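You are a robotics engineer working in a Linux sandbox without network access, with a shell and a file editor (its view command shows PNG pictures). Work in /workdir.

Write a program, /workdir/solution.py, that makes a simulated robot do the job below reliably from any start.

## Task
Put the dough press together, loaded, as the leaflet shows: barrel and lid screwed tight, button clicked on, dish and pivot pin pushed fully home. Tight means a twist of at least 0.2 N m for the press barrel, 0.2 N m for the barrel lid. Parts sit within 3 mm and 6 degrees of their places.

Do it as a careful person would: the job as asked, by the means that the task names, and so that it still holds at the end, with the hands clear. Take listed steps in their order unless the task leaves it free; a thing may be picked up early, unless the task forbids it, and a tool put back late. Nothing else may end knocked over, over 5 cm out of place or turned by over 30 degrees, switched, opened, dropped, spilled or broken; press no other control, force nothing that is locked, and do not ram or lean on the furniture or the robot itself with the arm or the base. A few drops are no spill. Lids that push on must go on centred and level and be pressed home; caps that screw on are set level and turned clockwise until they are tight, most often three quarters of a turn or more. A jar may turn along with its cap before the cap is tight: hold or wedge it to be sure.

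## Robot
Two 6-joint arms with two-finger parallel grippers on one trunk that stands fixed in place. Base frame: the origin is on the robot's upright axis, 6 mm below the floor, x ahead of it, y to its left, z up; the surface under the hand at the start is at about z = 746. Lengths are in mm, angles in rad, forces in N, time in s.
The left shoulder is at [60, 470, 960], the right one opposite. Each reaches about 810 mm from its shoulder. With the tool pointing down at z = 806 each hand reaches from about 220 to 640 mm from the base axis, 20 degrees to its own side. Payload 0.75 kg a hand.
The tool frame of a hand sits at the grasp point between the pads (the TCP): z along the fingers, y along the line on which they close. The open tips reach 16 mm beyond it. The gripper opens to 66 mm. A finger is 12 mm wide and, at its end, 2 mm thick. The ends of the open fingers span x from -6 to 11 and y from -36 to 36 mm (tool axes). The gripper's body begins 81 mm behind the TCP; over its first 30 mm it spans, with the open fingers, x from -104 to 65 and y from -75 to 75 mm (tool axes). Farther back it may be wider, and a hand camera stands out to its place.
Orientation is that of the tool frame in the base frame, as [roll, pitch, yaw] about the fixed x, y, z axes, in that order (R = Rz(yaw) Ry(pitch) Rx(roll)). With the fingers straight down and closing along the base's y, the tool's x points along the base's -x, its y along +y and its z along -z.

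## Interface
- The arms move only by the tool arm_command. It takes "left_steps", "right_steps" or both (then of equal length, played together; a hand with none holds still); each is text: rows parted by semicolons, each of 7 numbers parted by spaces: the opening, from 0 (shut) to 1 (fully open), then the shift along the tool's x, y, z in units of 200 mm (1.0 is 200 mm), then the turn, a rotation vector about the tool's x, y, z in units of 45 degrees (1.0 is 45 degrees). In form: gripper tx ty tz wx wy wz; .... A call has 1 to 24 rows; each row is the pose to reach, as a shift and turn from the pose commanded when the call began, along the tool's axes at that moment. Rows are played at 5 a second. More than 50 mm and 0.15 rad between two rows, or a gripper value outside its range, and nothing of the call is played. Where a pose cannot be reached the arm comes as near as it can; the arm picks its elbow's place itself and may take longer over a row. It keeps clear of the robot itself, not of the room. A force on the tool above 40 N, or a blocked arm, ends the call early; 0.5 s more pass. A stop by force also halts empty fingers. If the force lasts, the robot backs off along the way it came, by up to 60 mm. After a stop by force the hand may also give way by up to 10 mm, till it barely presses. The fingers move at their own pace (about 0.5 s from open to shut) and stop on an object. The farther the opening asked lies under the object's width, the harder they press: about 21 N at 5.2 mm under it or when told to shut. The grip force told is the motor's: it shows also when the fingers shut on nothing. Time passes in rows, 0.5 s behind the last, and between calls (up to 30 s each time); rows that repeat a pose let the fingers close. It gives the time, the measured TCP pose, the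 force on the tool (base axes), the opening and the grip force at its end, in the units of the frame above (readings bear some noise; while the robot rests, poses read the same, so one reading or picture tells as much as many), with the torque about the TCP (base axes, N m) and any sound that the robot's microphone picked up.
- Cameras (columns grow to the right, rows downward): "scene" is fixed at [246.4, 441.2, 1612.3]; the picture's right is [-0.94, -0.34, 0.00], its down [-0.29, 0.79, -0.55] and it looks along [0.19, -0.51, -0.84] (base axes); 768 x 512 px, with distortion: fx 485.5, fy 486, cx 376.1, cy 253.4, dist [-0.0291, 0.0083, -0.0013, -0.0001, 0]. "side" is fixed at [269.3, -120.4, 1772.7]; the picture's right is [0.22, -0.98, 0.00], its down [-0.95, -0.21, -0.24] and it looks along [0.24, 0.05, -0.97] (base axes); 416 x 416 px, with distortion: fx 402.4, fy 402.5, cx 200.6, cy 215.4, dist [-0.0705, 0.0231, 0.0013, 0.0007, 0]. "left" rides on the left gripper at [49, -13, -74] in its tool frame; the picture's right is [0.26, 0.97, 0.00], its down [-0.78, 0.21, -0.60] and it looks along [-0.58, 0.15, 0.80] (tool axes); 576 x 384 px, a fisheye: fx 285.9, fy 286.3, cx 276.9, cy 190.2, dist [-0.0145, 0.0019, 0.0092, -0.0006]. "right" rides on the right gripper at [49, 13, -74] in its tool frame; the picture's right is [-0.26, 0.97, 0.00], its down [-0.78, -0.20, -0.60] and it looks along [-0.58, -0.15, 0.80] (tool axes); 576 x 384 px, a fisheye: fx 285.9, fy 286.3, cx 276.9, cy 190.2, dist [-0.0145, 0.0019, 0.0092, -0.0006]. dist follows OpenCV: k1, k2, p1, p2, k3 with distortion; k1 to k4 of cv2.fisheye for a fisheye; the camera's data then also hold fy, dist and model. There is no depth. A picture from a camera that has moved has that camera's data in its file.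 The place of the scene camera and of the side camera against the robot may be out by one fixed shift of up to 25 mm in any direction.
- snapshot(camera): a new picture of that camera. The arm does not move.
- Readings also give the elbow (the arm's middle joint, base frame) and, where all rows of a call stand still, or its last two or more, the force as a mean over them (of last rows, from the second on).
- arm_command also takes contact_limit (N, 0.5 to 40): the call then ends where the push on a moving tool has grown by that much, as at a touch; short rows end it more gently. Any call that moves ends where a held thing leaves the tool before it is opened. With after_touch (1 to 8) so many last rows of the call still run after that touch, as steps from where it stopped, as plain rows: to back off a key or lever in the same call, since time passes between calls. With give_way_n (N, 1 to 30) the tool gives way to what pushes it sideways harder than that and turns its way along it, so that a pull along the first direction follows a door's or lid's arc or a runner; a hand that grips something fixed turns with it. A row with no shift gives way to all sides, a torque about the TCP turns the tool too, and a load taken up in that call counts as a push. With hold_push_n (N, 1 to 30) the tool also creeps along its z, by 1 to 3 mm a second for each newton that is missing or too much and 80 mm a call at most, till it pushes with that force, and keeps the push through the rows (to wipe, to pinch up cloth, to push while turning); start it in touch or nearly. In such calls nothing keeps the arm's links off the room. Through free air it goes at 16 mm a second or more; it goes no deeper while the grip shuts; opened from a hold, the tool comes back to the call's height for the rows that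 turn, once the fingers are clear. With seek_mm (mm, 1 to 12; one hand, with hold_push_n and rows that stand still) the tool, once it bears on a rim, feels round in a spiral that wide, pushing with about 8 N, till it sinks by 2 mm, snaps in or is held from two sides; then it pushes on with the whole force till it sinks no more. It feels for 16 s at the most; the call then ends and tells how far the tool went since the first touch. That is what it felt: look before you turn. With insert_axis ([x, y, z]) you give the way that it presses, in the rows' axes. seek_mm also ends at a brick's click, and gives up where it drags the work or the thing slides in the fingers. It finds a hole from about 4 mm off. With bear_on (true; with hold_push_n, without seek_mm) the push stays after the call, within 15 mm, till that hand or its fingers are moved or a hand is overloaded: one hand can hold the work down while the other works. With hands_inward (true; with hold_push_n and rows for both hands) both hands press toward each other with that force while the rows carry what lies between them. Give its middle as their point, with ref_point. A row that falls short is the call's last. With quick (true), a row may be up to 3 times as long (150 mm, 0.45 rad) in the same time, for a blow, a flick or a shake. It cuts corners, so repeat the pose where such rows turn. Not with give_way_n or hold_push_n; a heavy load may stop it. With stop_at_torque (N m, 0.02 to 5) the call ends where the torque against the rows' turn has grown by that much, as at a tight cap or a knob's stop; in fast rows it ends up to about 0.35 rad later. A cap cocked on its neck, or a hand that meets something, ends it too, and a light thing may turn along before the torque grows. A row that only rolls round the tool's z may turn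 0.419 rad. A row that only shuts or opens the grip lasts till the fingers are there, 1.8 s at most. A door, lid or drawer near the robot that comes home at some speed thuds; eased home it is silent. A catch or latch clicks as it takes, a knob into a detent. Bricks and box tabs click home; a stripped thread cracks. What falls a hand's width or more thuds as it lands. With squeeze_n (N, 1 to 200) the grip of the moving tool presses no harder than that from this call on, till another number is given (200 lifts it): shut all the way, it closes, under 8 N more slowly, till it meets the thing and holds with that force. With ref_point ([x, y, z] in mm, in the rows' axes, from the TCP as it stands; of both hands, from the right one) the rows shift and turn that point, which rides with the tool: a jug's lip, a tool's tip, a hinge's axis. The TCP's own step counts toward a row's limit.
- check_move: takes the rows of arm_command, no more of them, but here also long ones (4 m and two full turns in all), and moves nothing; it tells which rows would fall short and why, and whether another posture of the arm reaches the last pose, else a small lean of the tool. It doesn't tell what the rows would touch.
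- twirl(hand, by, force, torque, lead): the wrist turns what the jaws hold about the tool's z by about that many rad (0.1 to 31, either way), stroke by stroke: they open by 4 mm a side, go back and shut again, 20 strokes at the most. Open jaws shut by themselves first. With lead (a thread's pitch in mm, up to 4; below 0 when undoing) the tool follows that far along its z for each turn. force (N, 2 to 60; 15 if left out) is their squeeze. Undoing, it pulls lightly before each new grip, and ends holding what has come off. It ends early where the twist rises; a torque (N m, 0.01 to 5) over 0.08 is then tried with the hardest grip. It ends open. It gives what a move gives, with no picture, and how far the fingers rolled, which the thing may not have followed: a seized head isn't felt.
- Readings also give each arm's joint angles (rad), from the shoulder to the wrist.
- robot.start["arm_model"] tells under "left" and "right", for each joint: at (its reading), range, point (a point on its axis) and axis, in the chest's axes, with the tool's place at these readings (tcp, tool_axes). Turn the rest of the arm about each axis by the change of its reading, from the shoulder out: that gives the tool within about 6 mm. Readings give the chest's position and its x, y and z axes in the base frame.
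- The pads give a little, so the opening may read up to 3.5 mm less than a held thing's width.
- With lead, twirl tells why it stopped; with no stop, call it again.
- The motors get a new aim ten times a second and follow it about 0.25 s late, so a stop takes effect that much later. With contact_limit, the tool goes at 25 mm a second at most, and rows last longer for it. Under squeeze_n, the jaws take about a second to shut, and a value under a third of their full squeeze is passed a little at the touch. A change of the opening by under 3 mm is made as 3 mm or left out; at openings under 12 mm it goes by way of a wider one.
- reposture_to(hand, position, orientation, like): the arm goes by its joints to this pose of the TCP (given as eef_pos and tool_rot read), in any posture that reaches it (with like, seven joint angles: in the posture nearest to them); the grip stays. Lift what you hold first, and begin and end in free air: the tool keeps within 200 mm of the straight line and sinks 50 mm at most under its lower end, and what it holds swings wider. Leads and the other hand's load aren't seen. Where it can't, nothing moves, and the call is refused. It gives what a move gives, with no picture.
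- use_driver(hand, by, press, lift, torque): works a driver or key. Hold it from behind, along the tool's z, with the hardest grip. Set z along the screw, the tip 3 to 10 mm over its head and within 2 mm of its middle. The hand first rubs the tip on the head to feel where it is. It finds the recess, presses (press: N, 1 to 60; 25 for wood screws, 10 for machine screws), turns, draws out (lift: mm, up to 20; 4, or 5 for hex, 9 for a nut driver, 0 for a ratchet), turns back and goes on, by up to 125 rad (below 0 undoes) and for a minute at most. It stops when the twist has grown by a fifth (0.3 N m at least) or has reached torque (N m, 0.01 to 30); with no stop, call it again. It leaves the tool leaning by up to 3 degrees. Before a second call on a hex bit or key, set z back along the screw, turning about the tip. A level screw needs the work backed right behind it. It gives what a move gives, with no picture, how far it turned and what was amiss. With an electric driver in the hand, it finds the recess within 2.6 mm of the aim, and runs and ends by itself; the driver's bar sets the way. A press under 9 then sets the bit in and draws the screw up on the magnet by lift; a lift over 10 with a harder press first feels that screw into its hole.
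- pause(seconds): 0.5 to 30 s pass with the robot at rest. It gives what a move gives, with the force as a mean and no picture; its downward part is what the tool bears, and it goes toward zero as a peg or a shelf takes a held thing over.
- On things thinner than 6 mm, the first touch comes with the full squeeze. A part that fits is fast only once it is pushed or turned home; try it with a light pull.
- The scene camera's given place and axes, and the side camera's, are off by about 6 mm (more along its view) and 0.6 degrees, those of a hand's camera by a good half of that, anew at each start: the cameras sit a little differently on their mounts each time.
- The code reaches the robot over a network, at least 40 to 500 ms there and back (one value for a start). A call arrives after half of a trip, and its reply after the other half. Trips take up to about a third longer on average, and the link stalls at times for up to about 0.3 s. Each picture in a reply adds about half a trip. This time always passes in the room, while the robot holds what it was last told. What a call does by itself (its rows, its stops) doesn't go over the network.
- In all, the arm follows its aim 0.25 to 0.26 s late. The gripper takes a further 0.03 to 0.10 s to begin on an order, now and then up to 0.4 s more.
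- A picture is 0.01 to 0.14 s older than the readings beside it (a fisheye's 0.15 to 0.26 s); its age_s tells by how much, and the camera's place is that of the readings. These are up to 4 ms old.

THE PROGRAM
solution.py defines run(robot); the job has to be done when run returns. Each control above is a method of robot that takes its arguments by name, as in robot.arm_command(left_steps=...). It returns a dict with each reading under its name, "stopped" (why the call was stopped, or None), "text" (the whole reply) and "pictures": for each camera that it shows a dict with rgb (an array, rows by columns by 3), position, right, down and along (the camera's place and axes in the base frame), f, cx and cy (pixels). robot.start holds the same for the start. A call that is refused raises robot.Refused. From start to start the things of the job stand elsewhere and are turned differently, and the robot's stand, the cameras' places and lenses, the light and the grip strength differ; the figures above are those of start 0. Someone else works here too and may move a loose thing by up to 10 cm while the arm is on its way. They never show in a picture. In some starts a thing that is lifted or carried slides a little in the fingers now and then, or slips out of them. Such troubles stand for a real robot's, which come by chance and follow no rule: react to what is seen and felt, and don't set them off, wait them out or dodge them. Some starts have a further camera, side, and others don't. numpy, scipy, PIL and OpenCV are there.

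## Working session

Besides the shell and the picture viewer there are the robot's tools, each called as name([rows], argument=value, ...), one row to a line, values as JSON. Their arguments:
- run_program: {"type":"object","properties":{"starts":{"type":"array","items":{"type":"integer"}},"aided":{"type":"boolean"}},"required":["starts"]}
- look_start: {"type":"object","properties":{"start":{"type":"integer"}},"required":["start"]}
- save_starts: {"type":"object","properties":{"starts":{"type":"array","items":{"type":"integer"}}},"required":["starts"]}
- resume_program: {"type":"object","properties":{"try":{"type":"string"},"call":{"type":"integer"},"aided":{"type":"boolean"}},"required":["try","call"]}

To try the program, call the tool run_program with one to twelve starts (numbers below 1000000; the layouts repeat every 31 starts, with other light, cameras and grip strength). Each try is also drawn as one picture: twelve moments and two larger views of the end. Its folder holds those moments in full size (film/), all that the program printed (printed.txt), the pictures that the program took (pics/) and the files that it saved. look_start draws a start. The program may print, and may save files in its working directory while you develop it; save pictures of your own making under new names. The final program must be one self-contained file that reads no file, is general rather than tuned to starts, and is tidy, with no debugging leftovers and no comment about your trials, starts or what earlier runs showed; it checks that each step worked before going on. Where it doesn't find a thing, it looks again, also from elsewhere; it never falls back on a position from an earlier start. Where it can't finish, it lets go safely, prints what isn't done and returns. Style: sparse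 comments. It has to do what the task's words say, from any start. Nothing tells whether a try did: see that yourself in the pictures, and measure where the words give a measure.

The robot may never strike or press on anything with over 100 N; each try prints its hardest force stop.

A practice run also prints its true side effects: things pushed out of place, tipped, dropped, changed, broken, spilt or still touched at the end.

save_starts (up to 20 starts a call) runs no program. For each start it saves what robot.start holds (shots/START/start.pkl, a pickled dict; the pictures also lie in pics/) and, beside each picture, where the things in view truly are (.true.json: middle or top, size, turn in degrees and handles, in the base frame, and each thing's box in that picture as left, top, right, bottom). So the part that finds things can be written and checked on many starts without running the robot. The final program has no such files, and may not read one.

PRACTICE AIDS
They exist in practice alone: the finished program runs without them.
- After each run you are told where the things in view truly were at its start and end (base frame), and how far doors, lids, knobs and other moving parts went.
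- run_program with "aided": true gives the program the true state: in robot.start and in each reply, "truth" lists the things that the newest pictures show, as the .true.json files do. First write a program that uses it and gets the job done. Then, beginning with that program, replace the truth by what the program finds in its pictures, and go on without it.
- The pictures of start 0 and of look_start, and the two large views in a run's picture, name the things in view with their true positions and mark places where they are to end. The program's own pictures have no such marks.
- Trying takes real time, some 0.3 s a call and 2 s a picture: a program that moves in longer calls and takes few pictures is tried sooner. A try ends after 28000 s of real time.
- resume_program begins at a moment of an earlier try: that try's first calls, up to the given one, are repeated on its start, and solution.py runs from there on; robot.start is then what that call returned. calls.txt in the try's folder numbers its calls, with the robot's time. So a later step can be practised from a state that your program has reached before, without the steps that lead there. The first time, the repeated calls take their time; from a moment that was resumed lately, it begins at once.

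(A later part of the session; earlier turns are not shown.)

```bash
cd /workdir && cat src/i_sight.py src/ia_survey.py src/j_handling.py
```

```text
# ---------------------------------------------------------------- measuring with the hand cameras

class View:
    """A new picture from an arm's camera."""

    def __init__(self, bench, arm):
        self.bench, self.arm, self.q = bench, arm, arm.q
        self.picture = Picture(bench.robot.snapshot(camera=arm.side)['pictures'][arm.side])
        self.hand = [(finger_solids(arm.width), inv(arm.mount))]
        self.fits = []  #D
        LOG.append(('snap', arm.side, CALLS[0], dict(self.picture.data), arm.q, arm.width, arm.mount, self.camera, self.fits, dict(TRUTH)))  #D

    @property
    def camera(self):
        return self.arm.camera(self.q)

    def blockers(self, without):
        arm, back = self.arm, inv(self.camera)
        held = [(arm.held.shape, inv(arm.mount) @ arm.hold)] if arm.held else []
        return self.hand + held + [(thing.shape, back @ pose) for thing, pose in self.bench.poses(without).items()]

    def find(self, shape, pose, spread, basis=np.eye(4), without=(), wide=True):
        """Fits the shape near a pose; the fit's world is where it was found."""
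        guess = Guess(shape, inv(self.camera) @ pose, spread, basis, self.blockers(without))
        fit = search(self.picture, guess) if wide else Fit(self.picture, guess)
        fit.world = self.camera @ fit.pose
        self.fits.append(record(fit))  #D
        note('  fit', [t.name for t in without][:1], 'score', fit.score, 'n', fit.count, 'moved', fit.world[:3, 3] - pose[:3, 3], deg(untwist(fit.world @ inv(pose))[3:]))  #D
        return fit

    def find_press(self, spread, wide=True):
        """Fits the stand together with what is fitted to it."""
        return self.find(self.bench.press, self.bench.stand, spread, shift(20, 0, 60), [STAND, *{BARREL, LID} & set(self.bench.fitted)], wide)

    def find_held(self):
        """Measures how the held thing sits in the fingers; it is taken to have slid only where that fits clearly better."""
        arm = self.arm
        fit, wide = (search(self.picture, Guess(arm.held.shape, inv(arm.mount) @ arm.hold, spread, inv(arm.hold) @ PAD, self.hand))
                     for spread in ((2.5, .7, 2.5, 1, 1, 1), (6, .7, 6, 3, 12, 3)))
        change = untwist(inv(PAD) @ arm.mount @ fit.pose @ inv(arm.hold) @ PAD)  #D
        other = untwist(inv(PAD) @ arm.mount @ wide.pose @ inv(arm.hold) @ PAD)  #D
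        note('  held', arm.held.name, 'score', fit.score, fit.merit, 'n', fit.count, 'moved', change[:3], deg(change[3:]), 'wide', wide.score, wide.merit, other[:3], deg(other[3:]))  #D
        if wide.merit > fit.merit + .04:
            fit = wide
        self.fits.append(record(fit))  #D
        if fit.score > .45:
            arm.hold = arm.mount @ fit.pose


def gazing(arm, point, azimuth, tilt, distance, roll=0.):
    """A tool pose from which the camera sees the point beyond the fingertips."""
    tool = aimed((0, 0, 0), arm.bearing(point) + rad(azimuth), rad(tilt), rad(roll))
    return frame(tool, point - place(tool @ arm.mount @ rx(rad(15)), UP * distance))


def view_from(bench, arm, pose, room=20):
    """Takes a picture from the tool pose, if the arm can get there."""
    if bench.clearance(arm, arm.solve(pose), OPEN, bench.poses(), floor=30) < room:
        return None
    arm.opening = OPEN
    try:
        bench.travel(arm, pose)
    except Blocked:
        return None
    return View(bench, arm)


def views_of(bench, point, gazes, arms):
    for arm, gaze in itertools.product(arms, gazes):
        view = view_from(bench, arm, gazing(arm, point, *gaze))
        if view:
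            yield view


STAND_GAZES = ((0, 45, 300, 0), (35, 40, 280, 0), (-35, 40, 280, 0), (0, 15, 330, 60), (0, 20, 330, -60),
               (20, 55, 280, -40), (-20, 55, 280, 40), (0, 30, 380, 30), (0, 40, 380, -30))


def measure_stand(bench, arms, count, spread=20):
    """Looks at the stand from several sides; this also calibrates the arm. Gives up after three misses."""
    taken = []
    for view in views_of(bench, place(bench.stand, (25, 0, 70)), STAND_GAZES, arms):
        fit = view.find_press(np.array([1, 1, 1, .25, .25, .4]) * (spread if sum(taken) < 2 else 6))
        taken.append(fit.score > .55 and bench.calibration.update(view.arm, fit))
        note('  calibration', getattr(bench.calibration, 'surprise', 0.), view.arm.errors, bench.calibration.state[32:])  #D
        if sum(taken) == count or len(taken) - sum(taken) == 3:
            break
    return sum(taken) >= min(count, 3) and taken[-1]


def find_near(view, thing, pose, spread, wide=True):
    """Fits a thing that lies within some spreads of the pose."""
    shape = thing.shape + (placed(PIN.shape, IN_CRADLE) if thing is CRADLE else [])
    turning = 25 if thing is DIE else .1 if thing.spins_at(pose) else spread * min(2, 100 / thing.radius)
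    fit = view.find(shape, pose, (spread, spread, 2, .4, .4, turning), frame(pose.T, 0), [thing] + [PIN] * (thing is CRADLE), wide)
    fit.world = frame(rz(heading(fit.world @ inv(pose))) @ pose, fit.world[:3, 3])
    return fit
# ---------------------------------------------------------------- finding things on the table

def disc(tint, radius, z):
    return Rim(tint, (radius, radius), radius, z)


# What each thing shows from above as it lies on the table, in the order in which they are sought.
MARKS = {STAND: [Placed(Rim('red', (82.5, 70), 1, 10), shift(22.5, -5))],
         LEAFLET: [Wire('white', (0, -210, 0), (0, 210, 0), (-1, 0, 0)),
                   *(Wire('white', (.36 * z, 210 * side, z), (.36 * z + 12, 210 * side, z), (0, side, 0))
                     for side in (-1, 1) for z in (5, 16, 50, 100))],
         BARREL: [Rim('gold', (38 + more, 28 + more), 6 + more, 28) for more in (0, 5, 10)], LID: [disc('gold', 29, 12)],
         DOUGH: [disc('green', 23, 25)],
         LEVER: [Placed(Rim('red', (60, 8), 1, 10), shift(36)), Placed(disc('black', 15, 12), shift(-81.5))],
         CRADLE: [Placed(Rim('wood', (30, 25), 1, 4), shift(-2))],
         DISH: [Rim('white', (29, 58), 9, 16), Rim('white', (23, 52), 4, 16, -1)], DIE: [disc('dotted', 19.5, 14)],
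         PLUNGER: [disc('white', 24.7, 5)], BUTTON: [disc('black', 15, 8)], PIN: [Placed(disc('black', 11, 10), shift(-17))]}
HEADINGS = rz(rad(np.arange(0, 360, 5)))


class Survey:
    """Edges from several views, laid on level planes over the table, where the things' marks can be matched."""
    PITCH = 2.5
    GRID = np.stack(np.mgrid[150:800:PITCH, -520:580:PITCH, :1], -1)[:, :, 0]

    def __init__(self, views, table, covers=()):
        self.views, self.table, self.fields, self.weights = views, table, {}, []
        for view in views:
            back = inv(view.camera)
            rays = place(back, self.GRID[::4, ::4] + UP * (table + 10))
            blockers = view.hand + [(shape, back @ pose) for shape, pose in covers]
            shown = view.picture.inside(view.picture.project(rays))
            shown[shown] = ~hidden(rays[shown], blockers, -2)
            self.weights.append(cv2.resize(shown * (350 / norm(rays, axis=-1)) ** 3, self.GRID.shape[1::-1]))

    def field(self, kind, height):
        """The mean outward direction of the tint's edges, as complex numbers."""
        if (kind, height) not in self.fields:
            total, points = 0, self.GRID + UP * (self.table + height)
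            for view, weight in zip(self.views, self.weights):
                pixels = view.picture.project(place(inv(view.camera), points)).astype(np.float32)
                tint = cv2.remap(view.picture.tint(kind), pixels, None, cv2.INTER_LINEAR, borderMode=cv2.BORDER_REPLICATE)
                slope = np.stack(np.gradient(cv2.GaussianBlur(tint, (0, 0), 1)), -1) @ [-1, -1j]
                total = total + weight * slope / (abs(slope) + .05)
            self.fields[kind, height] = total / (sum(self.weights) + .3)
        return self.fields[kind, height]

    def match(self, marks):
        total, count = 0, 0
        for mark in marks:
            points, _, away = (np.concatenate(column) for column in zip(*mark.edges(UP, self.PITCH)))
            cells = (points[:, :2] / self.PITCH).round().astype(int)
            pattern = np.zeros(2 * abs(cells).max(0) + 1, np.complex64)
            np.add.at(pattern, tuple((abs(cells).max(0) - cells).T), away[:, :2] @ [1, -1j])
            total, count = total + fftconvolve(self.field(mark.tint, points[0, 2]), pattern, 'same').real, count + len(points)
        return total / count

    def proposals(self, thing, spins, allowed, count):
        """The likeliest places on the table."""
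        scores = np.array([self.match(placed(MARKS[thing], spin)) for spin in spins])
        best = scores.max(0) * allowed
        for _ in range(count):
            i, j = np.unravel_index(best.argmax(), best.shape)
            yield shift(*self.GRID[i, j] + UP * self.table) @ spins[scores[:, i, j].argmax()]
            best[norm(self.GRID - self.GRID[i, j], axis=-1) < 25] = -1

    def judge(self, thing, pose):
        """Fits the thing in the views that show the pose best; gives their joint merit and score, and the pose found."""
        def showing(view):
            seen = inv(view.camera) @ pose
            return Outline(view.picture, thing.shape, seen, view.blockers([thing]), 8).share ** 2 / norm(seen[:3, 3])

        best, *others = sorted(self.views, key=showing, reverse=True)[:3]
        fits = [find_near(best, thing, pose, 7)]
        fits += [find_near(view, thing, fits[0].world, 2, thing is DIE) for view in others]
        return *np.average([(fit.merit, fit.score) for fit in fits], 0, [1 + len(fit.outline.points) for fit in fits]), fits[0].world


def footprint_gap(thing, pose, points):
    """How far the points lie from the thing, seen from above."""
    planes = ConvexHull(place(pose, thing.points)[:, :2]).equations
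    return (points[..., :2] @ planes[:, :2].T + planes[:, 2]).max(-1)


def find_stand(bench):
    """Seeks the stand from high above, wherever it may be."""
    for (x, y, azimuth), arm in itertools.product(((300, 150, 35), (330, 300, 35), (330, 300, 0), (270, 250, 70)), bench.arms):
        bench.travel(arm, aimed((x, -arm.sign * y, bench.table + 295), arm.sign * rad(azimuth), rad(5)))
        view, middle = View(bench, arm), MARKS[STAND][0].at
        fit = max((view.find(bench.press, pose @ middle @ spin @ inv(middle), (10, 10, 15, 3, 3, 5), middle, list(bench.poses()))
                   for pose in Survey([view], bench.table).proposals(STAND, HEADINGS[:36], True, 2) for spin in SPINS[::6]),
                  key=lambda fit: fit.merit)
        if fit.score > .65 and fit.count > 400:
            return fit.world
    raise Trouble('the stand is not to be seen')


def candidates(bench, survey, thing):
    """Poses in which the thing may lie, away from the things that are known."""
    allowed = np.min([footprint_gap(*each, survey.GRID) for each in bench.poses([SAUCER] * (thing is DOUGH)).items()], 0) > 6
    spins = SPINS[:1] if thing.spins_at(thing.rests[0]) else {LEVER: HEADINGS, PIN: SPINS[::2], CRADLE: SPINS[:6]}.get(thing, HEADINGS[:36:2])
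    rests = {CRADLE: SPINS[::6], DOUGH: [ON_SAUCER]}.get(thing, thing.rests[:2])
    return [pose @ rest for pose in survey.proposals(thing, spins, allowed, 4 - len(rests) // 2) for rest in rests]


def look_closely(bench, thing, pose):
    arms = sorted(bench.arms, key=lambda arm: norm(arm.shoulder - pose[:3, 3]))
    gazes = [(azimuth, tilt, distance) for distance in (180, 240) for tilt in (5, 20, 35) for azimuth in (0, -30, 30)]
    for view in itertools.islice(views_of(bench, place(pose, thing.middle), gazes, arms), 2):
        fit = find_near(view, thing, pose, 7)
        if fit.score > .6 and fit.count > 25:
            return fit.world


def locate(bench, survey, thing):
    """Checks the thing's last known place, else seeks it; a doubtful find gets a closer look."""
    known = bench.loose.pop(thing, bench.loose[CRADLE] @ IN_CRADLE if thing is PIN else None)
    finds = [] if known is None else [survey.judge(thing, known)]
    if not finds or finds[0][1] < .7:
        finds += [survey.judge(thing, pose) for pose in candidates(bench, survey, thing)]
    for merit, score, pose in sorted(finds, key=first, reverse=True)[:4]:
        note('LOCATE', thing.name, pose[:2, 3], 'merit', merit, 'score', score, 'others', np.sort([f[0] for f in finds if norm(f[2] - pose) > 12])[::-1][:2])  #D
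        if score < .7:
            pose = look_closely(bench, thing, pose)
        if pose is not None:
            bench.loose[thing] = pose
            return
    raise Trouble(f'the {thing.name} is not to be seen')


def look_around(bench):
    """Finds every loose thing, and the part of the table that is known to bear things."""
    views = []
    for arm in sorted(bench.arms, key=lambda arm: -arm.q[0] * arm.sign):
        for x, y, tilt in ((560, 0, 18), (320, 0, 0), (320, 170, -5), (560, 170, 8), (560, 340, 8), (320, 340, -5)):
            point = np.array([x, -arm.sign * y, bench.table])
            views.append(view_from(bench, arm, gazing(arm, point, -deg(arm.bearing(point)) * y / 400, tilt, 360)))
    survey = Survey([view for view in views if view], bench.table, [(bench.press, bench.stand)])
    if LEAFLET not in bench.loose:
        behind = survey.GRID[..., 0] > max(bench.stand[0, 3] + 40, 480)
        bench.loose[LEAFLET], = survey.proposals(LEAFLET, rz(rad(np.arange(-24, 24, 1.5))), behind, 1)
    for thing in MARKS:
        if thing not in (STAND, LEAFLET, *bench.fitted):
            locate(bench, survey, thing)
        if thing is DOUGH and SAUCER not in bench.loose:
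            bench.loose[SAUCER] = bench.loose[DOUGH] @ inv(ON_SAUCER)
    if bench.ground is None:
        bench.ground = ground_of(bench)


def ground_of(bench):
    axes = rz(heading(bench.loose[LEAFLET]))
    points = np.concatenate([place(inv(axes) @ pose, thing.points) for thing, pose in bench.poses().items()])
    return Placed(Box('none', *zip(points.min(0)[:2], points.max(0)[:2]), (-9999, 9999)), axes)
# ---------------------------------------------------------------- picking up and setting down

HOVER = 45
HOLDERS = {DOUGH: SAUCER, PIN: CRADLE}


def above(tools, height=HOVER):
    """Tool poses raised along their pads."""
    return moved(tools, unit(UP - tools[..., :3, 1] * tools[..., 2:3, 1]) * height)


def strain(arm, tools):
    """How awkward each tool pose is for the arm; infinite without a margin to its limits."""
    q = arm.inverse(tools) - .01 * arm.errors[:6]
    within = ((q > [-2.9, -1.7, .52, -2.9, .28, -2.85]) & (q < [2.9, 1.205, 2.9, 2.9, 2.08, 2.85])).all(-1)
    within &= (tools[..., 2, 2] < -.4) & (abs(tools[..., 2, 1]) < .66)
    over = np.maximum(abs(q[..., 1:]) * [1, -1, 1, -1, 1] + [-1.1, .95, -.8, .6, -2.3], 0) ** 2 @ [150, 6, 1, 5, 2]
    leaning = np.arccos(np.minimum(-tools[..., 2, 2], 1)) ** 2 + 8 * tools[..., 2, 1] ** 2
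    return np.where(within, leaning + over + .05 * abs(q[..., 5]), np.inf)


def best_tool(bench, arm, thing, grasp, poses, way=None):
    """The cost and the tool pose that suit the grasp best, for the thing in any of the poses; way holds offsets to pass."""
    tools, obstacles, best = np.array(poses) @ grasp, bench.poses([thing]), (np.inf, None)
    passed = np.array([tools, above(tools)]) if way is None else moved(tools, way[:, None])
    costs, touched = strain(arm, passed).max(0), [thing, HOLDERS.get(thing), *bench.fitted]
    for i in np.argsort(costs):
        if costs[i] >= best[0]:
            break
        on_table = way is None and tools[i, 2, 3] < bench.table + 60
        gap = min(bench.clearance(arm, arm.solve(tool), thing.opening, {**obstacles, thing: tool @ inv(grasp)}, touched, tips=on_table)
                  for tool in passed[:, i])
        cost = costs[i] + 2 * max(1 - gap / 16, 0) ** 2
        if gap > 3 and cost < best[0]:
            best = cost, tools[i]
    return best


def grips(bench, thing, pose, grasps=None):
    """All ways to take the thing at the pose, as cost, arm, grasp and tool pose; the cheapest first."""
    found = []
    for arm, grasp in itertools.product(bench.arms, grasps or thing.grasps):
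        cost, tool = best_tool(bench, arm, thing, grasp, pose @ thing.twins)
        if tool is not None:
            found.append((cost, arm, grasp, tool))
    return sorted(found, key=first)


def take_hold(bench, thing, arm, grasp, tool):
    """Looks closely and grips; gives the tool pose."""
    arm.opening = OPEN
    bench.travel(arm, above(tool))
    for height in (HOVER - 6, HOVER - 12):
        planned = bench.loose[thing]
        fit = find_near(View(bench, arm), thing, planned, 6)
        if fit.score < .5:
            raise Trouble(f'the {thing.name} is not where it was')
        bench.loose[thing], change = fit.world, (fit.world - planned)[:3, 3]
        tool = moved(tool, change) if thing.spins_at(planned) else fit.world @ inv(planned) @ tool
        arm.glide(above(tool, height), 4, .6)
        if norm(change) < 8:
            break
    arm.opening = thing.opening
    arm.glide(above(tool, 8), 8, .6)
    arm.glide(tool, 4, .1)
    arm.grip(0, thing.squeeze)
    if not thing.fills(arm.width):
        raise Trouble(f'the grip missed the {thing.name}')
    arm.hold, arm.grasp = inv(grasp), grasp
    if thing is DIE:
        arm.hold = arm.hold @ rz(heading(inv(tool @ arm.hold) @ fit.world))
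    return tool


def pick(bench, thing, arm, grasp, tool):
    tool = take_hold(bench, thing, arm, grasp, tool)
    arm.held = thing
    del bench.loose[thing]
    arm.glide(above(tool), 10, .5)
    View(bench, arm).find_held()


def release(arm, opening, way=None):
    """Eases off, opens and draws back."""
    arm.relax()
    arm.grip(min(OPEN, max(opening, arm.width + 8)))
    arm.held, tool = None, arm.tool()
    for share in (1, .6, .3):
        arm.haven = above(tool, share * HOVER) if way is None else moved(tool, share * way)
        if arm.solve(arm.haven) is not None:
            arm.glide(arm.haven, 10, .3)
            return


def carrying(arm, pose):
    """The tool pose that brings the held thing to the pose."""
    return pose @ rz(heading(arm.grasp @ arm.hold) if arm.held.twins is SPINS else 0) @ inv(arm.hold)


def set_down(bench, arm, pose):
    thing, tool = arm.held, carrying(arm, pose)
    bench.travel(arm, shift(z=HOVER) @ tool)
    arm.glide(shift(z=8) @ tool, 10, .6)
    for depth in (3, 6, 9):
        if arm.glide(shift(z=-depth) @ tool, 3)[2] > 1.5:
            break
    bench.loose[thing] = tool @ arm.hold
    release(arm, thing.opening)


def room_around(things, points):
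    return np.min([footprint_gap(thing, pose, points).min(-1) for thing, pose in things], axis=0)


def free_spots(bench, thing, zones, towards):
    """Poses on the table in which the thing keeps clear of the others and of the zones; near and roomy ones first."""
    grid, spots = np.array(list(itertools.product(range(250, 620, 15), range(-330, 430, 15), [bench.table]))), []
    for rest in thing.rests:
        for pose in (SPINS[:1] if thing.spins_at(rest) else SPINS[::2]) @ rest:
            corners = place(pose, thing.points)
            points = grid[:, None] + corners[np.unique((corners[:, :2] / 12).round(), axis=0, return_index=True)[1]]
            room = room_around([*bench.poses([thing]).items(), *zones], points)
            costs = norm(grid[:, :2] - towards, axis=1) + 5 * np.maximum(38 - room, 0)
            costs[(room < 14) | (bench.ground.gap(points).max(1) > 8)] = np.inf
            while costs.min() < np.inf:
                spots.append((costs.min(), moved(pose, grid[costs.argmin()])))
                costs[norm(grid - grid[costs.argmin()], axis=1) < 28] = np.inf
    return [pose for _, pose in sorted(spots, key=first)]


def find_spot(bench, thing, takes, zones, towards, onward=lambda arm, grasp: 0):
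    """Chooses a grip and a free spot from which the thing can be taken up again; onward prices that next grip."""
    def cheapest(options, spot):
        best = np.inf, None, None
        for option in options:
            if option[0] < best[0]:
                cost, tool = best_tool(bench, option[1], thing, option[2], spot @ thing.twins)
                best = min(best, (cost + option[0], option, tool), key=first)
        return best

    plans, retakes = [], sorted(((onward(*grip), *grip) for grip in itertools.product(bench.arms, thing.grasps)), key=first)
    for rank, spot in enumerate(free_spots(bench, thing, zones, towards)[:400]):
        later, _, _ = cheapest(retakes, spot)
        cost, take, goal = cheapest(takes * int(later < np.inf), spot)
        if cost < np.inf:
            plans.append((cost + later + .15 * len(plans), take, goal @ inv(take[2])))
            if min(map(first, plans)) < 1.5 + .5 * len(plans):
                break
    if not plans:
        raise Blocked(f'no place to move the {thing.name} to')
    note('ASIDE', thing.name, min(plans, key=first)[1][1].side, '->', min(plans, key=first)[2][:3, 3], 'cost', min(plans, key=first)[0], 'tried', rank)  #D
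    return min(plans, key=first)[1:]


def set_aside(bench, thing, *wishes):
    takes = grips(bench, thing, bench.loose[thing])
    if not takes:
        raise Blocked(f'the {thing.name} is out of reach')
    (_, arm, grasp, tool), spot = find_spot(bench, thing, takes, *wishes)
    pick(bench, thing, arm, grasp, tool)
    set_down(bench, arm, spot)


def draw_nearer(bench, thing):
    """Slides a thing out from where it cannot be lifted."""
    pose, others = bench.loose[thing], bench.poses([thing]).items()
    points, plans = place(pose, thing.points), []
    takes, need = grips(bench, thing, pose, thing.drags)[:6], min(12, room_around(others, points) - 1)
    for step in np.concatenate([circle(12, length) for length in (35, 70, 110)]) if takes else ():
        if room_around(others, points + np.linspace(0, step, 8)[1:, None]).min() > need:
            later = min([grip[0] for grip in grips(bench, thing, moved(pose, step))] + [20 + step[0] / 10])
            for _, arm, grasp, tool in takes:
                cost = sum(best_tool(bench, arm, thing, grasp, [moved(tool @ inv(grasp), step * share)])[0] for share in (0, .5, 1))
                plans.append((cost / 3 + later + (2 * abs(step @ tool[:3, 1]) + norm(step)) / 150, arm, grasp, tool, step))
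    cost, arm, grasp, tool, step = min(plans, key=first, default=[np.inf] * 5)
    if cost == np.inf:
        raise Blocked(f'the {thing.name} is out of reach')
    note('DRAW', thing.name, arm.side, step, 'cost', cost)  #D
    tool = take_hold(bench, thing, arm, grasp, tool)
    miss = arm.glide(moved(tool, step + UP), 6)
    bench.loose[thing] = moved(bench.loose[thing], step + miss * [1, 1, 0])
    release(arm, thing.opening)
```

```bash
cd /workdir && cat src/k_steps.py src/m_run.py src/y_debug.py dev/t_run.py
```

```text
# ---------------------------------------------------------------- fitting a part to the press

SEATS = {DISH: shift(0, -21, 14), DIE: shift(z=65.3), BARREL: shift(z=100), DOUGH: shift(z=80), PLUNGER: shift(z=120.5),
         LID: shift(z=133), BUTTON: shift(z=169.3), LEVER: PIVOT @ inv(LEVER_HOLE), PIN: PIVOT @ rz(np.pi / 2) @ shift(-5)}
# Offsets from the seat, in the stand's frame: where the part is brought to, where it meets the press, where it is let go.
WAYS = {thing: np.outer(heights, UP) for thing, heights in (
    (DIE, (34, 4, 0)), (BARREL, (48, 18, 4)), (DOUGH, (88, 58, 30)), (PLUNGER, (48, 18, 0)), (LID, (75, 45, 4)),
    (BUTTON, (39, 9, 0)), (LEVER, (50, 21, 0)))}
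WAYS[DISH] = np.array([(0, -80, 40), (0, -68, 5), (0, 0, 0)])
WAYS[PIN] = np.array([(0, -55, 20), (0, -34, 0), (0, 0, 0)])
FLIP = rx(np.pi)


def seating(bench, thing):
    """Gives a function of arm and grasp that tells the cost of seating the part, and the tool pose there."""
    ends, known = [np.eye(4)] + [FLIP] * (thing is BARREL and bench.either_end), {}
    seats = np.concatenate([bench.stand @ SEATS[thing] @ end @ thing.twins for end in ends])

    def seated(arm, grasp):
        if (arm, id(grasp)) not in known:
            known[arm, id(grasp)] = best_tool(bench, arm, thing, grasp, seats, WAYS[thing] @ bench.stand[:3, :3].T)
        return known[arm, id(grasp)]
    return seated


def fetch(bench, thing):
    """Picks the part up with a grasp that suits its seat, if need be by way of a better place on the table.

    Gives the arm, and the seat turned as suits that arm.
    """
    seated = seating(bench, thing)
    least = min(seated(*each)[0] for each in itertools.product(bench.arms, thing.grasps))
    for patience in (4, 8, 16, 99, 99):
        takes = grips(bench, thing, bench.loose[thing])
        cost, *take = min(((cost + 2 * seated(*take[:2])[0], *take) for cost, *take in takes), key=first, default=[np.inf])
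        if cost < 2 * least + patience:
            arm, grasp, _ = take
            note('FETCH', thing.name, arm.side, 'tilt', deg(np.arctan2(grasp[2, 0], -grasp[2, 2])), 'cost', cost, 'seat', seated(arm, grasp)[0], least)  #D
            pick(bench, thing, *take)
            return arm, inv(bench.stand) @ seated(arm, grasp)[1] @ inv(grasp)
        try:
            if takes:
                set_aside(bench, thing, [(LANE, bench.stand)], (320, 0), lambda *grip: 2 * (seated(*grip)[0] - least))
            else:
                draw_nearer(bench, thing)
        except Blocked:
            if cost == np.inf or thing not in bench.loose:
                raise
    raise Blocked(f'no way to bring the {thing.name} to its place')


def sight(bench, arm):
    """Measures the held part and the press in one picture; gives the stand's pose as this arm must take it here."""
    view = View(bench, arm)
    if arm.held:
        view.find_held()
    for spread in ((1.5, 1.5, 1.5, .35, .35, .35), (6, 6, 2, .4, .4, 4)):
        fit = view.find_press(spread)
        if fit.score > .5:
            return fit.world
    raise Trouble('the stand is not where it was')


def line_up(bench, arm, seat):
    """Brings the held part to rest just short of where it meets the press; gives the tool pose that would seat it."""
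    start, entry, end = WAYS[arm.held]
    back = unit(entry - end)
    bench.travel(arm, carrying(arm, bench.stand @ moved(seat, start)))
    arm.haven = carrying(arm, bench.stand @ moved(seat, entry + 14 * back))
    arm.glide(arm.haven, 6, .6)
    for gap in (9, 4):
        stand = sight(bench, arm)
        arm.glide(carrying(arm, stand @ moved(seat, entry + gap * back)), 2, .6)
    arm.glide(carrying(arm, stand @ moved(seat, entry + 2 * back)), 2, .6)
    tell(arm.held)  #D
    return carrying(arm, stand @ seat)


FEELERS = np.concatenate([np.zeros((1, 3)), circle(5, 1.6)[[0, 2, 4, 1, 3]], circle(7, 3)[[0, 3, 6, 2, 5, 1, 4]]])


def feed(arm, tool, way, tip, enough):
    """Advances the held part along the way till it is enough mm short of the tool pose; where it catches, it tries beside."""
    tip, across = place(arm.hold, tip), swing(UP, way)

    def offset():
        miss = place(arm.tool(), tip) - place(tool, tip)
        return -miss @ way, miss - (miss @ way) * way

    deepest, aside, trim, feelers = offset()[0], np.zeros(3), np.zeros(3), list(FEELERS)
    while deepest > enough:
        arm.glide(moved(tool, aside + trim - way * max(deepest - 6, enough - 5)), 2)
        short, beside = offset()
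        note('feed', short, beside, aside); tell(arm.held)  #D
        if short > max(deepest - 1.5, enough):
            if not feelers:
                raise Trouble(f'the {arm.held.name} does not go in')
            trim = np.clip(trim + .6 * (aside - beside), -2.5, 2.5)
            aside = place(across, feelers.pop(0))
            arm.glide(moved(tool, aside + trim - way * (short + 3)), 3)
        deepest = min(deepest, short)


def press_home(arm, way, firmness, most):
    """Pushes on till the tool stays firmness mm behind its aim, or something snaps."""
    start = arm.tool(arm.aim)
    for depth in np.arange(2.5, most, 2.5):
        behind = -arm.glide(moved(start, way * depth), 2) @ way
        tell(*[arm.held] * bool(arm.held))  #D
        if behind > firmness or 'snap' in arm.heard:
            break


def offset_seen(bench, thing, spread, tilts=(50, 40, 30)):
    """Looks at a fitted part from beside the column; gives by how much it is shifted and tilted off its seat."""
    def askew(arm, azimuth):
        return abs(np.cos(arm.bearing(bench.stand[:, 3]) + rad(azimuth) - heading(bench.stand))) + abs(azimuth) / 100

    seat, sides = bench.fitted[thing], sorted(itertools.product(bench.arms, (0, -20, 20, -40, 40)), key=lambda side: askew(*side))
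    views = (view for tilt in tilts for arm, azimuth in sides
             for view in views_of(bench, place(bench.stand @ seat, thing.middle), [(azimuth, tilt, 200)], [arm]))
    for view in itertools.islice(views, 3):
        stand = view.find(STAND.shape, bench.stand, (4, 4, 2, .4, .4, 4), shift(20, 0, 60), [STAND])
        fit = view.find(thing.shape, stand.world @ seat, spread, frame(seat.T, thing.middle), [thing])
        if stand.score > .55 and fit.score > .5:
            bench.calibration.disturb(2, .03)
            bench.calibration.update(view.arm, stand)
            pose = inv(stand.world) @ fit.world
            note('SEEN', thing.name, place(pose - seat, thing.middle), deg(untwist(pose @ inv(seat))[3:]), fit.score); tell(thing, STAND)  #D
            return place(pose - seat, thing.middle)
    unfit(bench, thing)


def unfit(bench, thing, offset=(0, 0, 0)):
    bench.loose[thing] = bench.stand @ moved(bench.fitted.pop(thing), offset)
    raise Trouble(f'the {thing.name} is not in its place')


def let_go(bench, arm, seat, way=None):
    thing = arm.held
    bench.fitted[thing] = seat @ rz(heading(arm.grasp @ arm.hold) if thing is DIE else 0)
    release(arm, thing.opening, way)
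    tell(thing)  #D


def lower(bench, thing, enough):
    """Sets a round part down along the press's axis, unless it is there already."""
    if thing not in bench.fitted:
        arm, seat = fetch(bench, thing)
        feed(arm, line_up(bench, arm, seat), -UP, UP * seat[2, 2] * thing.points[:, 2].min(), enough)
        let_go(bench, arm, seat)


def screwing(bench, height):
    """The cost, the arm and the tool's pose in the stand's frame halfway through a stroke."""
    options = [(arm, aimed(UP * height, rad(azimuth), 0)) for arm in bench.arms for azimuth in (0, 180)]
    return min(((strain(arm, bench.stand @ moved(rz(rad([40, -40, 0])) @ tool, np.outer([0, 0, 30], UP))).max(), arm, tool)
                for arm, tool in options), key=first)


def tighten(arm):
    """Raises the twist little by little; gives the most that it came to."""
    twists = []
    while len(twists) < 7 and max(twists, default=0) < .42:
        arm.send([arm.order + np.eye(6)[5] * .03] * 2)
        twists.append(arm.moment[2])
    note('TIGHTEN', np.array(twists), arm.width)  #D
    return max(twists)


def screw(bench, thing, rise):
    """Turns a part that stands rise mm proud clockwise, stroke by stroke; tells whether it came tight."""
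    _, arm, middle = screwing(bench, place(SEATS[thing], thing.points)[:, 2].max() + 8)
    arm.opening = OPEN
    bench.travel(arm, bench.stand @ shift(z=rise + 30) @ middle)
    arm.glide(bench.stand @ shift(z=rise + 22) @ middle, 5, .4)
    stand, tight = sight(bench, arm), False
    start = stand @ rz(rad(40)) @ middle
    arm.glide(shift(z=rise + 10) @ start, 12, .4)
    for height in np.arange(rise, -2.6, -.55):
        arm.settle(shift(z=max(height, 0)) @ start, 14)
        arm.grip(0)
        if not thing.fills(arm.width):
            raise Trouble(f'the grip missed the {thing.name}')
        try:
            arm.follow([arm.aim + np.eye(6)[5] * rad(angle) for angle in range(4, 81, 4)], stop_at_torque=.2)
            note('stroke', arm.moment, arm.width)  #D
            tight = arm.moment[2] > .2 and tighten(arm) > .28
        except Stopped:
            tight = tighten(arm) > .28
        tell(thing, STAND)  #D
        if tight:
            break
        arm.relax()
        arm.grip(OPEN)
    release(arm, OPEN)
    return tight


# ---------------------------------------------------------------- the steps of the leaflet

def slide_dish_in(bench):
    if DISH not in bench.fitted:
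        arm, seat = fetch(bench, DISH)
        tool, way = line_up(bench, arm, seat), bench.stand[:3, 1]
        for short in (56, 25, 5):
            arm.glide(moved(tool, -way * short), 4)
        press_home(arm, way, 7, 20)
        let_go(bench, arm, seat)
    offset = offset_seen(bench, DISH, (2, 6, .7, .5, .5, 2), (15, 28, 5))
    if offset[1] < -2.5:
        unfit(bench, DISH, offset)


def seat_die(bench):
    lower(bench, DIE, 1.5)
    offset = offset_seen(bench, DIE, (1.5, 1.5, 3, 1.5, 1.5, 3))
    if norm(offset) > 3:
        unfit(bench, DIE, offset)


def screw_barrel_on(bench):
    """Only one end takes the thread; where the barrel turns freely, it is turned over."""
    for _ in range(2):
        lower(bench, BARREL, 7.5)
        rise = offset_seen(bench, BARREL, (1, 1, 6, 1, 1, .1))[2]
        if screw(bench, BARREL, np.clip(rise, 0, 8)):
            offset = offset_seen(bench, BARREL, (1, 1, 3, 1, 1, .1))
            return
        bench.loose[BARREL], bench.either_end = bench.stand @ SEATS[BARREL] @ FLIP, False
        del bench.fitted[BARREL]
    raise Trouble('the barrel does not come tight')


def load_dough(bench):
    lower(bench, DOUGH, 34)


def insert_plunger(bench):
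    lower(bench, PLUNGER, 4)
    offset = offset_seen(bench, PLUNGER, (1, 1, 8, 2, 2, .1))
    if offset[2] > 6:
        unfit(bench, PLUNGER, offset)


def screw_lid_on(bench):
    lower(bench, LID, 6.5)
    if not screw(bench, LID, 5.5):
        raise Trouble('the lid does not come tight')
    offset = offset_seen(bench, LID, (1, 1, 3, 1, 1, .1))


def click_button_on(bench):
    if BUTTON not in bench.fitted:
        arm, seat = fetch(bench, BUTTON)
        feed(arm, line_up(bench, arm, seat), -UP, (0, 0, 0), 4)
        press_home(arm, -UP, 22, 36)
        note('SNAP', arm.heard)  #D
        let_go(bench, arm, seat)
    offset = offset_seen(bench, BUTTON, (1.5, 1.5, 3, 2, 2, .1))


def lay_lever_in(bench):
    if LEVER not in bench.fitted:
        arm, seat = fetch(bench, LEVER)
        tool, way = line_up(bench, arm, shift(-2) @ seat), bench.stand[:3, 0]
        feed(arm, tool, -UP, LEVER_HOLE[:3, 3], 8)
        for along, height in ((2, 3), (5, 2), (6, 0), (5, -3)):
            arm.glide(moved(tool, way * along + UP * height), 2)
        let_go(bench, arm, seat)
    offset = offset_seen(bench, LEVER, (3, .7, 2, .3, 2, 1))


def push_pin_home(bench):
    if PIN not in bench.fitted:
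        arm, seat = fetch(bench, PIN)
        way = bench.stand[:3, 1]
        feed(arm, line_up(bench, arm, seat), way, (25, 0, 0), 2)
        press_home(arm, way, 5, 9)
        let_go(bench, arm, seat, 20 * UP - 20 * way)
    offset = offset_seen(bench, PIN, (.7, 4, .7, 1, .1, 1), (5, 18, 30))
# ---------------------------------------------------------------- the whole job

STEPS = {'placing the stand': place_stand, 'the dish': slide_dish_in, 'the die': seat_die, 'the barrel': screw_barrel_on,
         'the dough': load_dough, 'the plunger': insert_plunger, 'the lid': screw_lid_on, 'the button': click_button_on,
         'the lever': lay_lever_in, 'the pin': push_pin_home}


def wake(bench):
    for arm in bench.arms[::-1]:
        mounted = find_mount(arm, Picture(bench.robot.start['pictures'][arm.side]))
        arm.restart(arm.solve(aimed((340, -440 * arm.sign, bench.table + 315), 0, 0)))
        note('mount', mounted)  #D
        if not mounted:
            find_mount(arm, View(bench, arm).picture)


def take_stock(bench):
    """Measures the stand with both arms, seeking it anew where it has gone, and then finds the loose things."""
    for _ in range(4):
        if all(measure_stand(bench, [arm], 2 if bench.ground else 5) for arm in bench.arms):
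            return look_around(bench)
        bench.calibration.disturb(25, .2, find_stand(bench) @ inv(bench.stand))
    raise Trouble('the stand cannot be measured')


def back_off(bench):
    """Brings the hands into free air, and puts down what they carry."""
    for arm in bench.arms:
        if arm.held and not arm.held.fills(arm.width):
            arm.held = None
        if not arm.held and arm.opening == 0 and arm.width > 4:
            arm.relax()
            arm.grip(min(OPEN, arm.width + 18))
        if arm.haven is not None:
            arm.glide(arm.haven, 6)
    for arm in bench.arms:
        if arm.held:
            set_down(bench, arm, find_spot(bench, arm.held, [(0, arm, arm.grasp)], [(LANE, bench.stand)], (320, 0))[1])


def attempt(bench, step, fresh):
    for left in range(6)[::-1]:
        try:
            if fresh:
                back_off(bench)
                take_stock(bench)
            return step(bench)
        except (Trouble, bench.robot.Refused) as trouble:
            note('TROUBLE', repr(trouble), where(trouble))  #D
            fresh = True
            if not left:
                raise


def run(robot):
    bench, left = Bench(robot), list(STEPS)
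    try:
        wake(bench)
        while left:
            note('=====', left[0])  #D
            attempt(bench, STEPS[left[0]], bench.ground is None)
            left.pop(0)
    except (Trouble, robot.Refused) as trouble:
        print(f'Gave up because {trouble}. Not done: {", ".join(left)}.')
    for arm in bench.arms:
        bench.park(arm)
import pickle, time
LOG = []
np.set_printoptions(precision=2, suppress=True, linewidth=200)
OUT = []
TRUTH = {}


def save_log():
    pictures = [l for l in LOG if l[0] == 'snap']
    for l in pictures:
        if not isinstance(l[3]['rgb'], bytes):
            l[3]['rgb'] = cv2.imencode('.jpg', l[3]['rgb'], [cv2.IMWRITE_JPEG_QUALITY, 97, cv2.IMWRITE_JPEG_SAMPLING_FACTOR, 0x111111])[1].tobytes()
    pickle.dump(LOG, open('log.pkl', 'wb'))


def sound(reply):
    return ' '.join(l for l in reply['text'].split('\n') if not l.startswith(('left', 'right', 'chest', 't:', 'stops so')))


def note(*words):
    if OUT:
        print(CALLS[0], *(f'{w:.2f}' if isinstance(w, float) else w for w in words), file=OUT[0], flush=True)


CALLS = [0]


def where(e):
    import traceback
    return '>'.join(f.name for f in traceback.extract_tb(e.__traceback__)[1:])


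class Counting:
    def __init__(self, robot):
        self.robot, self.start, self.Refused = robot, robot.start, robot.Refused
        self.keep(robot.start)
        OUT.append(open('out.txt', 'w'))

    def keep(self, reply):
        TRUTH.update({t['name']: t for t in reply.get('truth', [])})
        return reply

    def __getattr__(self, name):
        def call(**words):
            CALLS[0] += 1
            return self.keep(getattr(self.robot, name)(**words))
        return call


def record(fit):
    o = fit.outline
    good = (abs(fit.miss) < 1.2) & (fit.trust > .08) if hasattr(fit, 'miss') and len(fit.miss) == len(o.pixels) else np.zeros(len(o.pixels), bool)
    return dict(pixels=o.pixels.astype(np.float32), crease=o.kind == 'crease', good=good, pose=fit.pose, score=fit.score)


NAMES = {STAND: 'dough press stand', DISH: 'catch dish', DIE: 'noodle die', BARREL: 'press barrel', DOUGH: 'dough roll', PLUNGER: 'plunger', LID: 'barrel lid',
         BUTTON: 'thrust button', LEVER: 'press lever', PIN: 'pivot pin', CRADLE: 'pin cradle', SAUCER: 'dough saucer', LEAFLET: 'leaflet'}


def true_poses(truth):
    z = truth['dough press stand']['foot_top_z'][0]
    out = {}
    for thing, name in NAMES.items():
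        t = truth.get('pivot pin' if thing is CRADLE else name)
        if t:
            ground = shift(*t['centre'][:2], z) @ rz(rad(t['yaw']))
            extra = {STAND: shift(-22.5, 5), PIN: rz(np.pi / 2), CRADLE: rz(np.pi / 2), DOUGH: shift(z=5), LEAFLET: rz(np.pi / 2) @ shift(-96)}.get(thing, np.eye(4))
            out[thing] = ground @ extra @ (IN_CRADLE if thing is PIN else thing.rests[0])
    return out


def tell(*things):
    if 'dough press stand' in TRUTH:
        S = true_poses(TRUTH)[STAND]
        for thing in [t for t in things if NAMES[t] in TRUTH]:
            t = TRUTH[NAMES[thing]]
            if thing is STAND:
                note('TRUE stand', S[:3, 3], t['yaw'], 'tilt', t['tilt'])
            else:
                note('TRUE', thing.name, place(inv(S), t['centre']).round(1), 'yaw', round(deg(wrap(rad(t['yaw']) - heading(S)))), 'tilt', t['tilt'], np.array(t['foot_top_z']) - S[2, 3])
import glob as _g
_run, _attempt, _Bench = run, attempt, Bench


def attempt(bench, step, *more):
    _attempt(bench, step, *more)
    bench.left.send([bench.left.order])
    names = lambda d: {t.name: p for t, p in d.items()}
    arms = [{k: v for k, v in vars(a).items() if k not in ('robot', 'reply', 'partner', 'held')} for a in bench.arms]
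    rest = {k: v for k, v in vars(bench).items() if k not in ('robot', 'arms', 'left', 'right', 'loose', 'fitted', 'calibration')}
    t = bench.left.reply['t']
    pickle.dump(dict(step=step.__name__, calls=CALLS[0], key=np.r_[bench.left.q, bench.right.q], t=t, arms=arms, loose=names(bench.loose), fitted=names(bench.fitted), rest=rest,
                     state=bench.calibration.state, cov=bench.calibration.covariance) | dict(rest=rest | dict(ground=(bench.ground.solid.ends, bench.ground.at))), open(f'cp_{CALLS[0]}_{step.__name__}.pkl', 'wb'))
    note('CHECKPOINT', step.__name__, t, 'cpu', time.process_time()); save_log()


def run(robot):
    global Bench, wake
    robot = Counting(robot)
    if robot.start['t'] > 1:
        robot.start.setdefault('pictures', {})
        for s in ('left', 'right'):
            robot.start['pictures'][s] = pickle.load(open('/workdir/shots/0/start.pkl', 'rb'))['pictures'][s]
        bench = _Bench(robot); key = np.r_[bench.left.q, bench.right.q]
        cp = min((pickle.load(open(f, 'rb')) for f in _g.glob('/workdir/runs/*/cp_*.pkl')), key=lambda c: 100 * abs(c['key'] - key).max() + abs(c['t'] - robot.start['t']))
        note('RESUME', cp['step'], cp['t'], robot.start['t'], abs(cp['key'] - key).max() * 1000)
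        by = {t.name: t for t in NAMES}; CALLS[0] = cp['calls']
        for a, d in zip(bench.arms, cp['arms']):
            vars(a).update(d); a.adrift = True
        vars(bench).update(cp['rest']); bench.ground = Placed(Box('none', *bench.ground[0].T), bench.ground[1])
        bench.loose, bench.fitted = ({by[k]: v for k, v in cp[w].items()} for w in ('loose', 'fitted'))
        bench.calibration.state, bench.calibration.covariance = cp['state'], cp['cov']
        Bench, wake = lambda robot: bench, lambda bench: None
        for name in list(STEPS):
            if STEPS.pop(name).__name__ == cp['step']: break
    try:
        _run(robot)
    except Exception as e:
        import traceback; note(traceback.format_exc()); print('FAILED', repr(e))
    if TRUTH:
        robot.snapshot(camera='scene'); note('FINAL'); tell(STAND, *SEATS)
    save_log()
```

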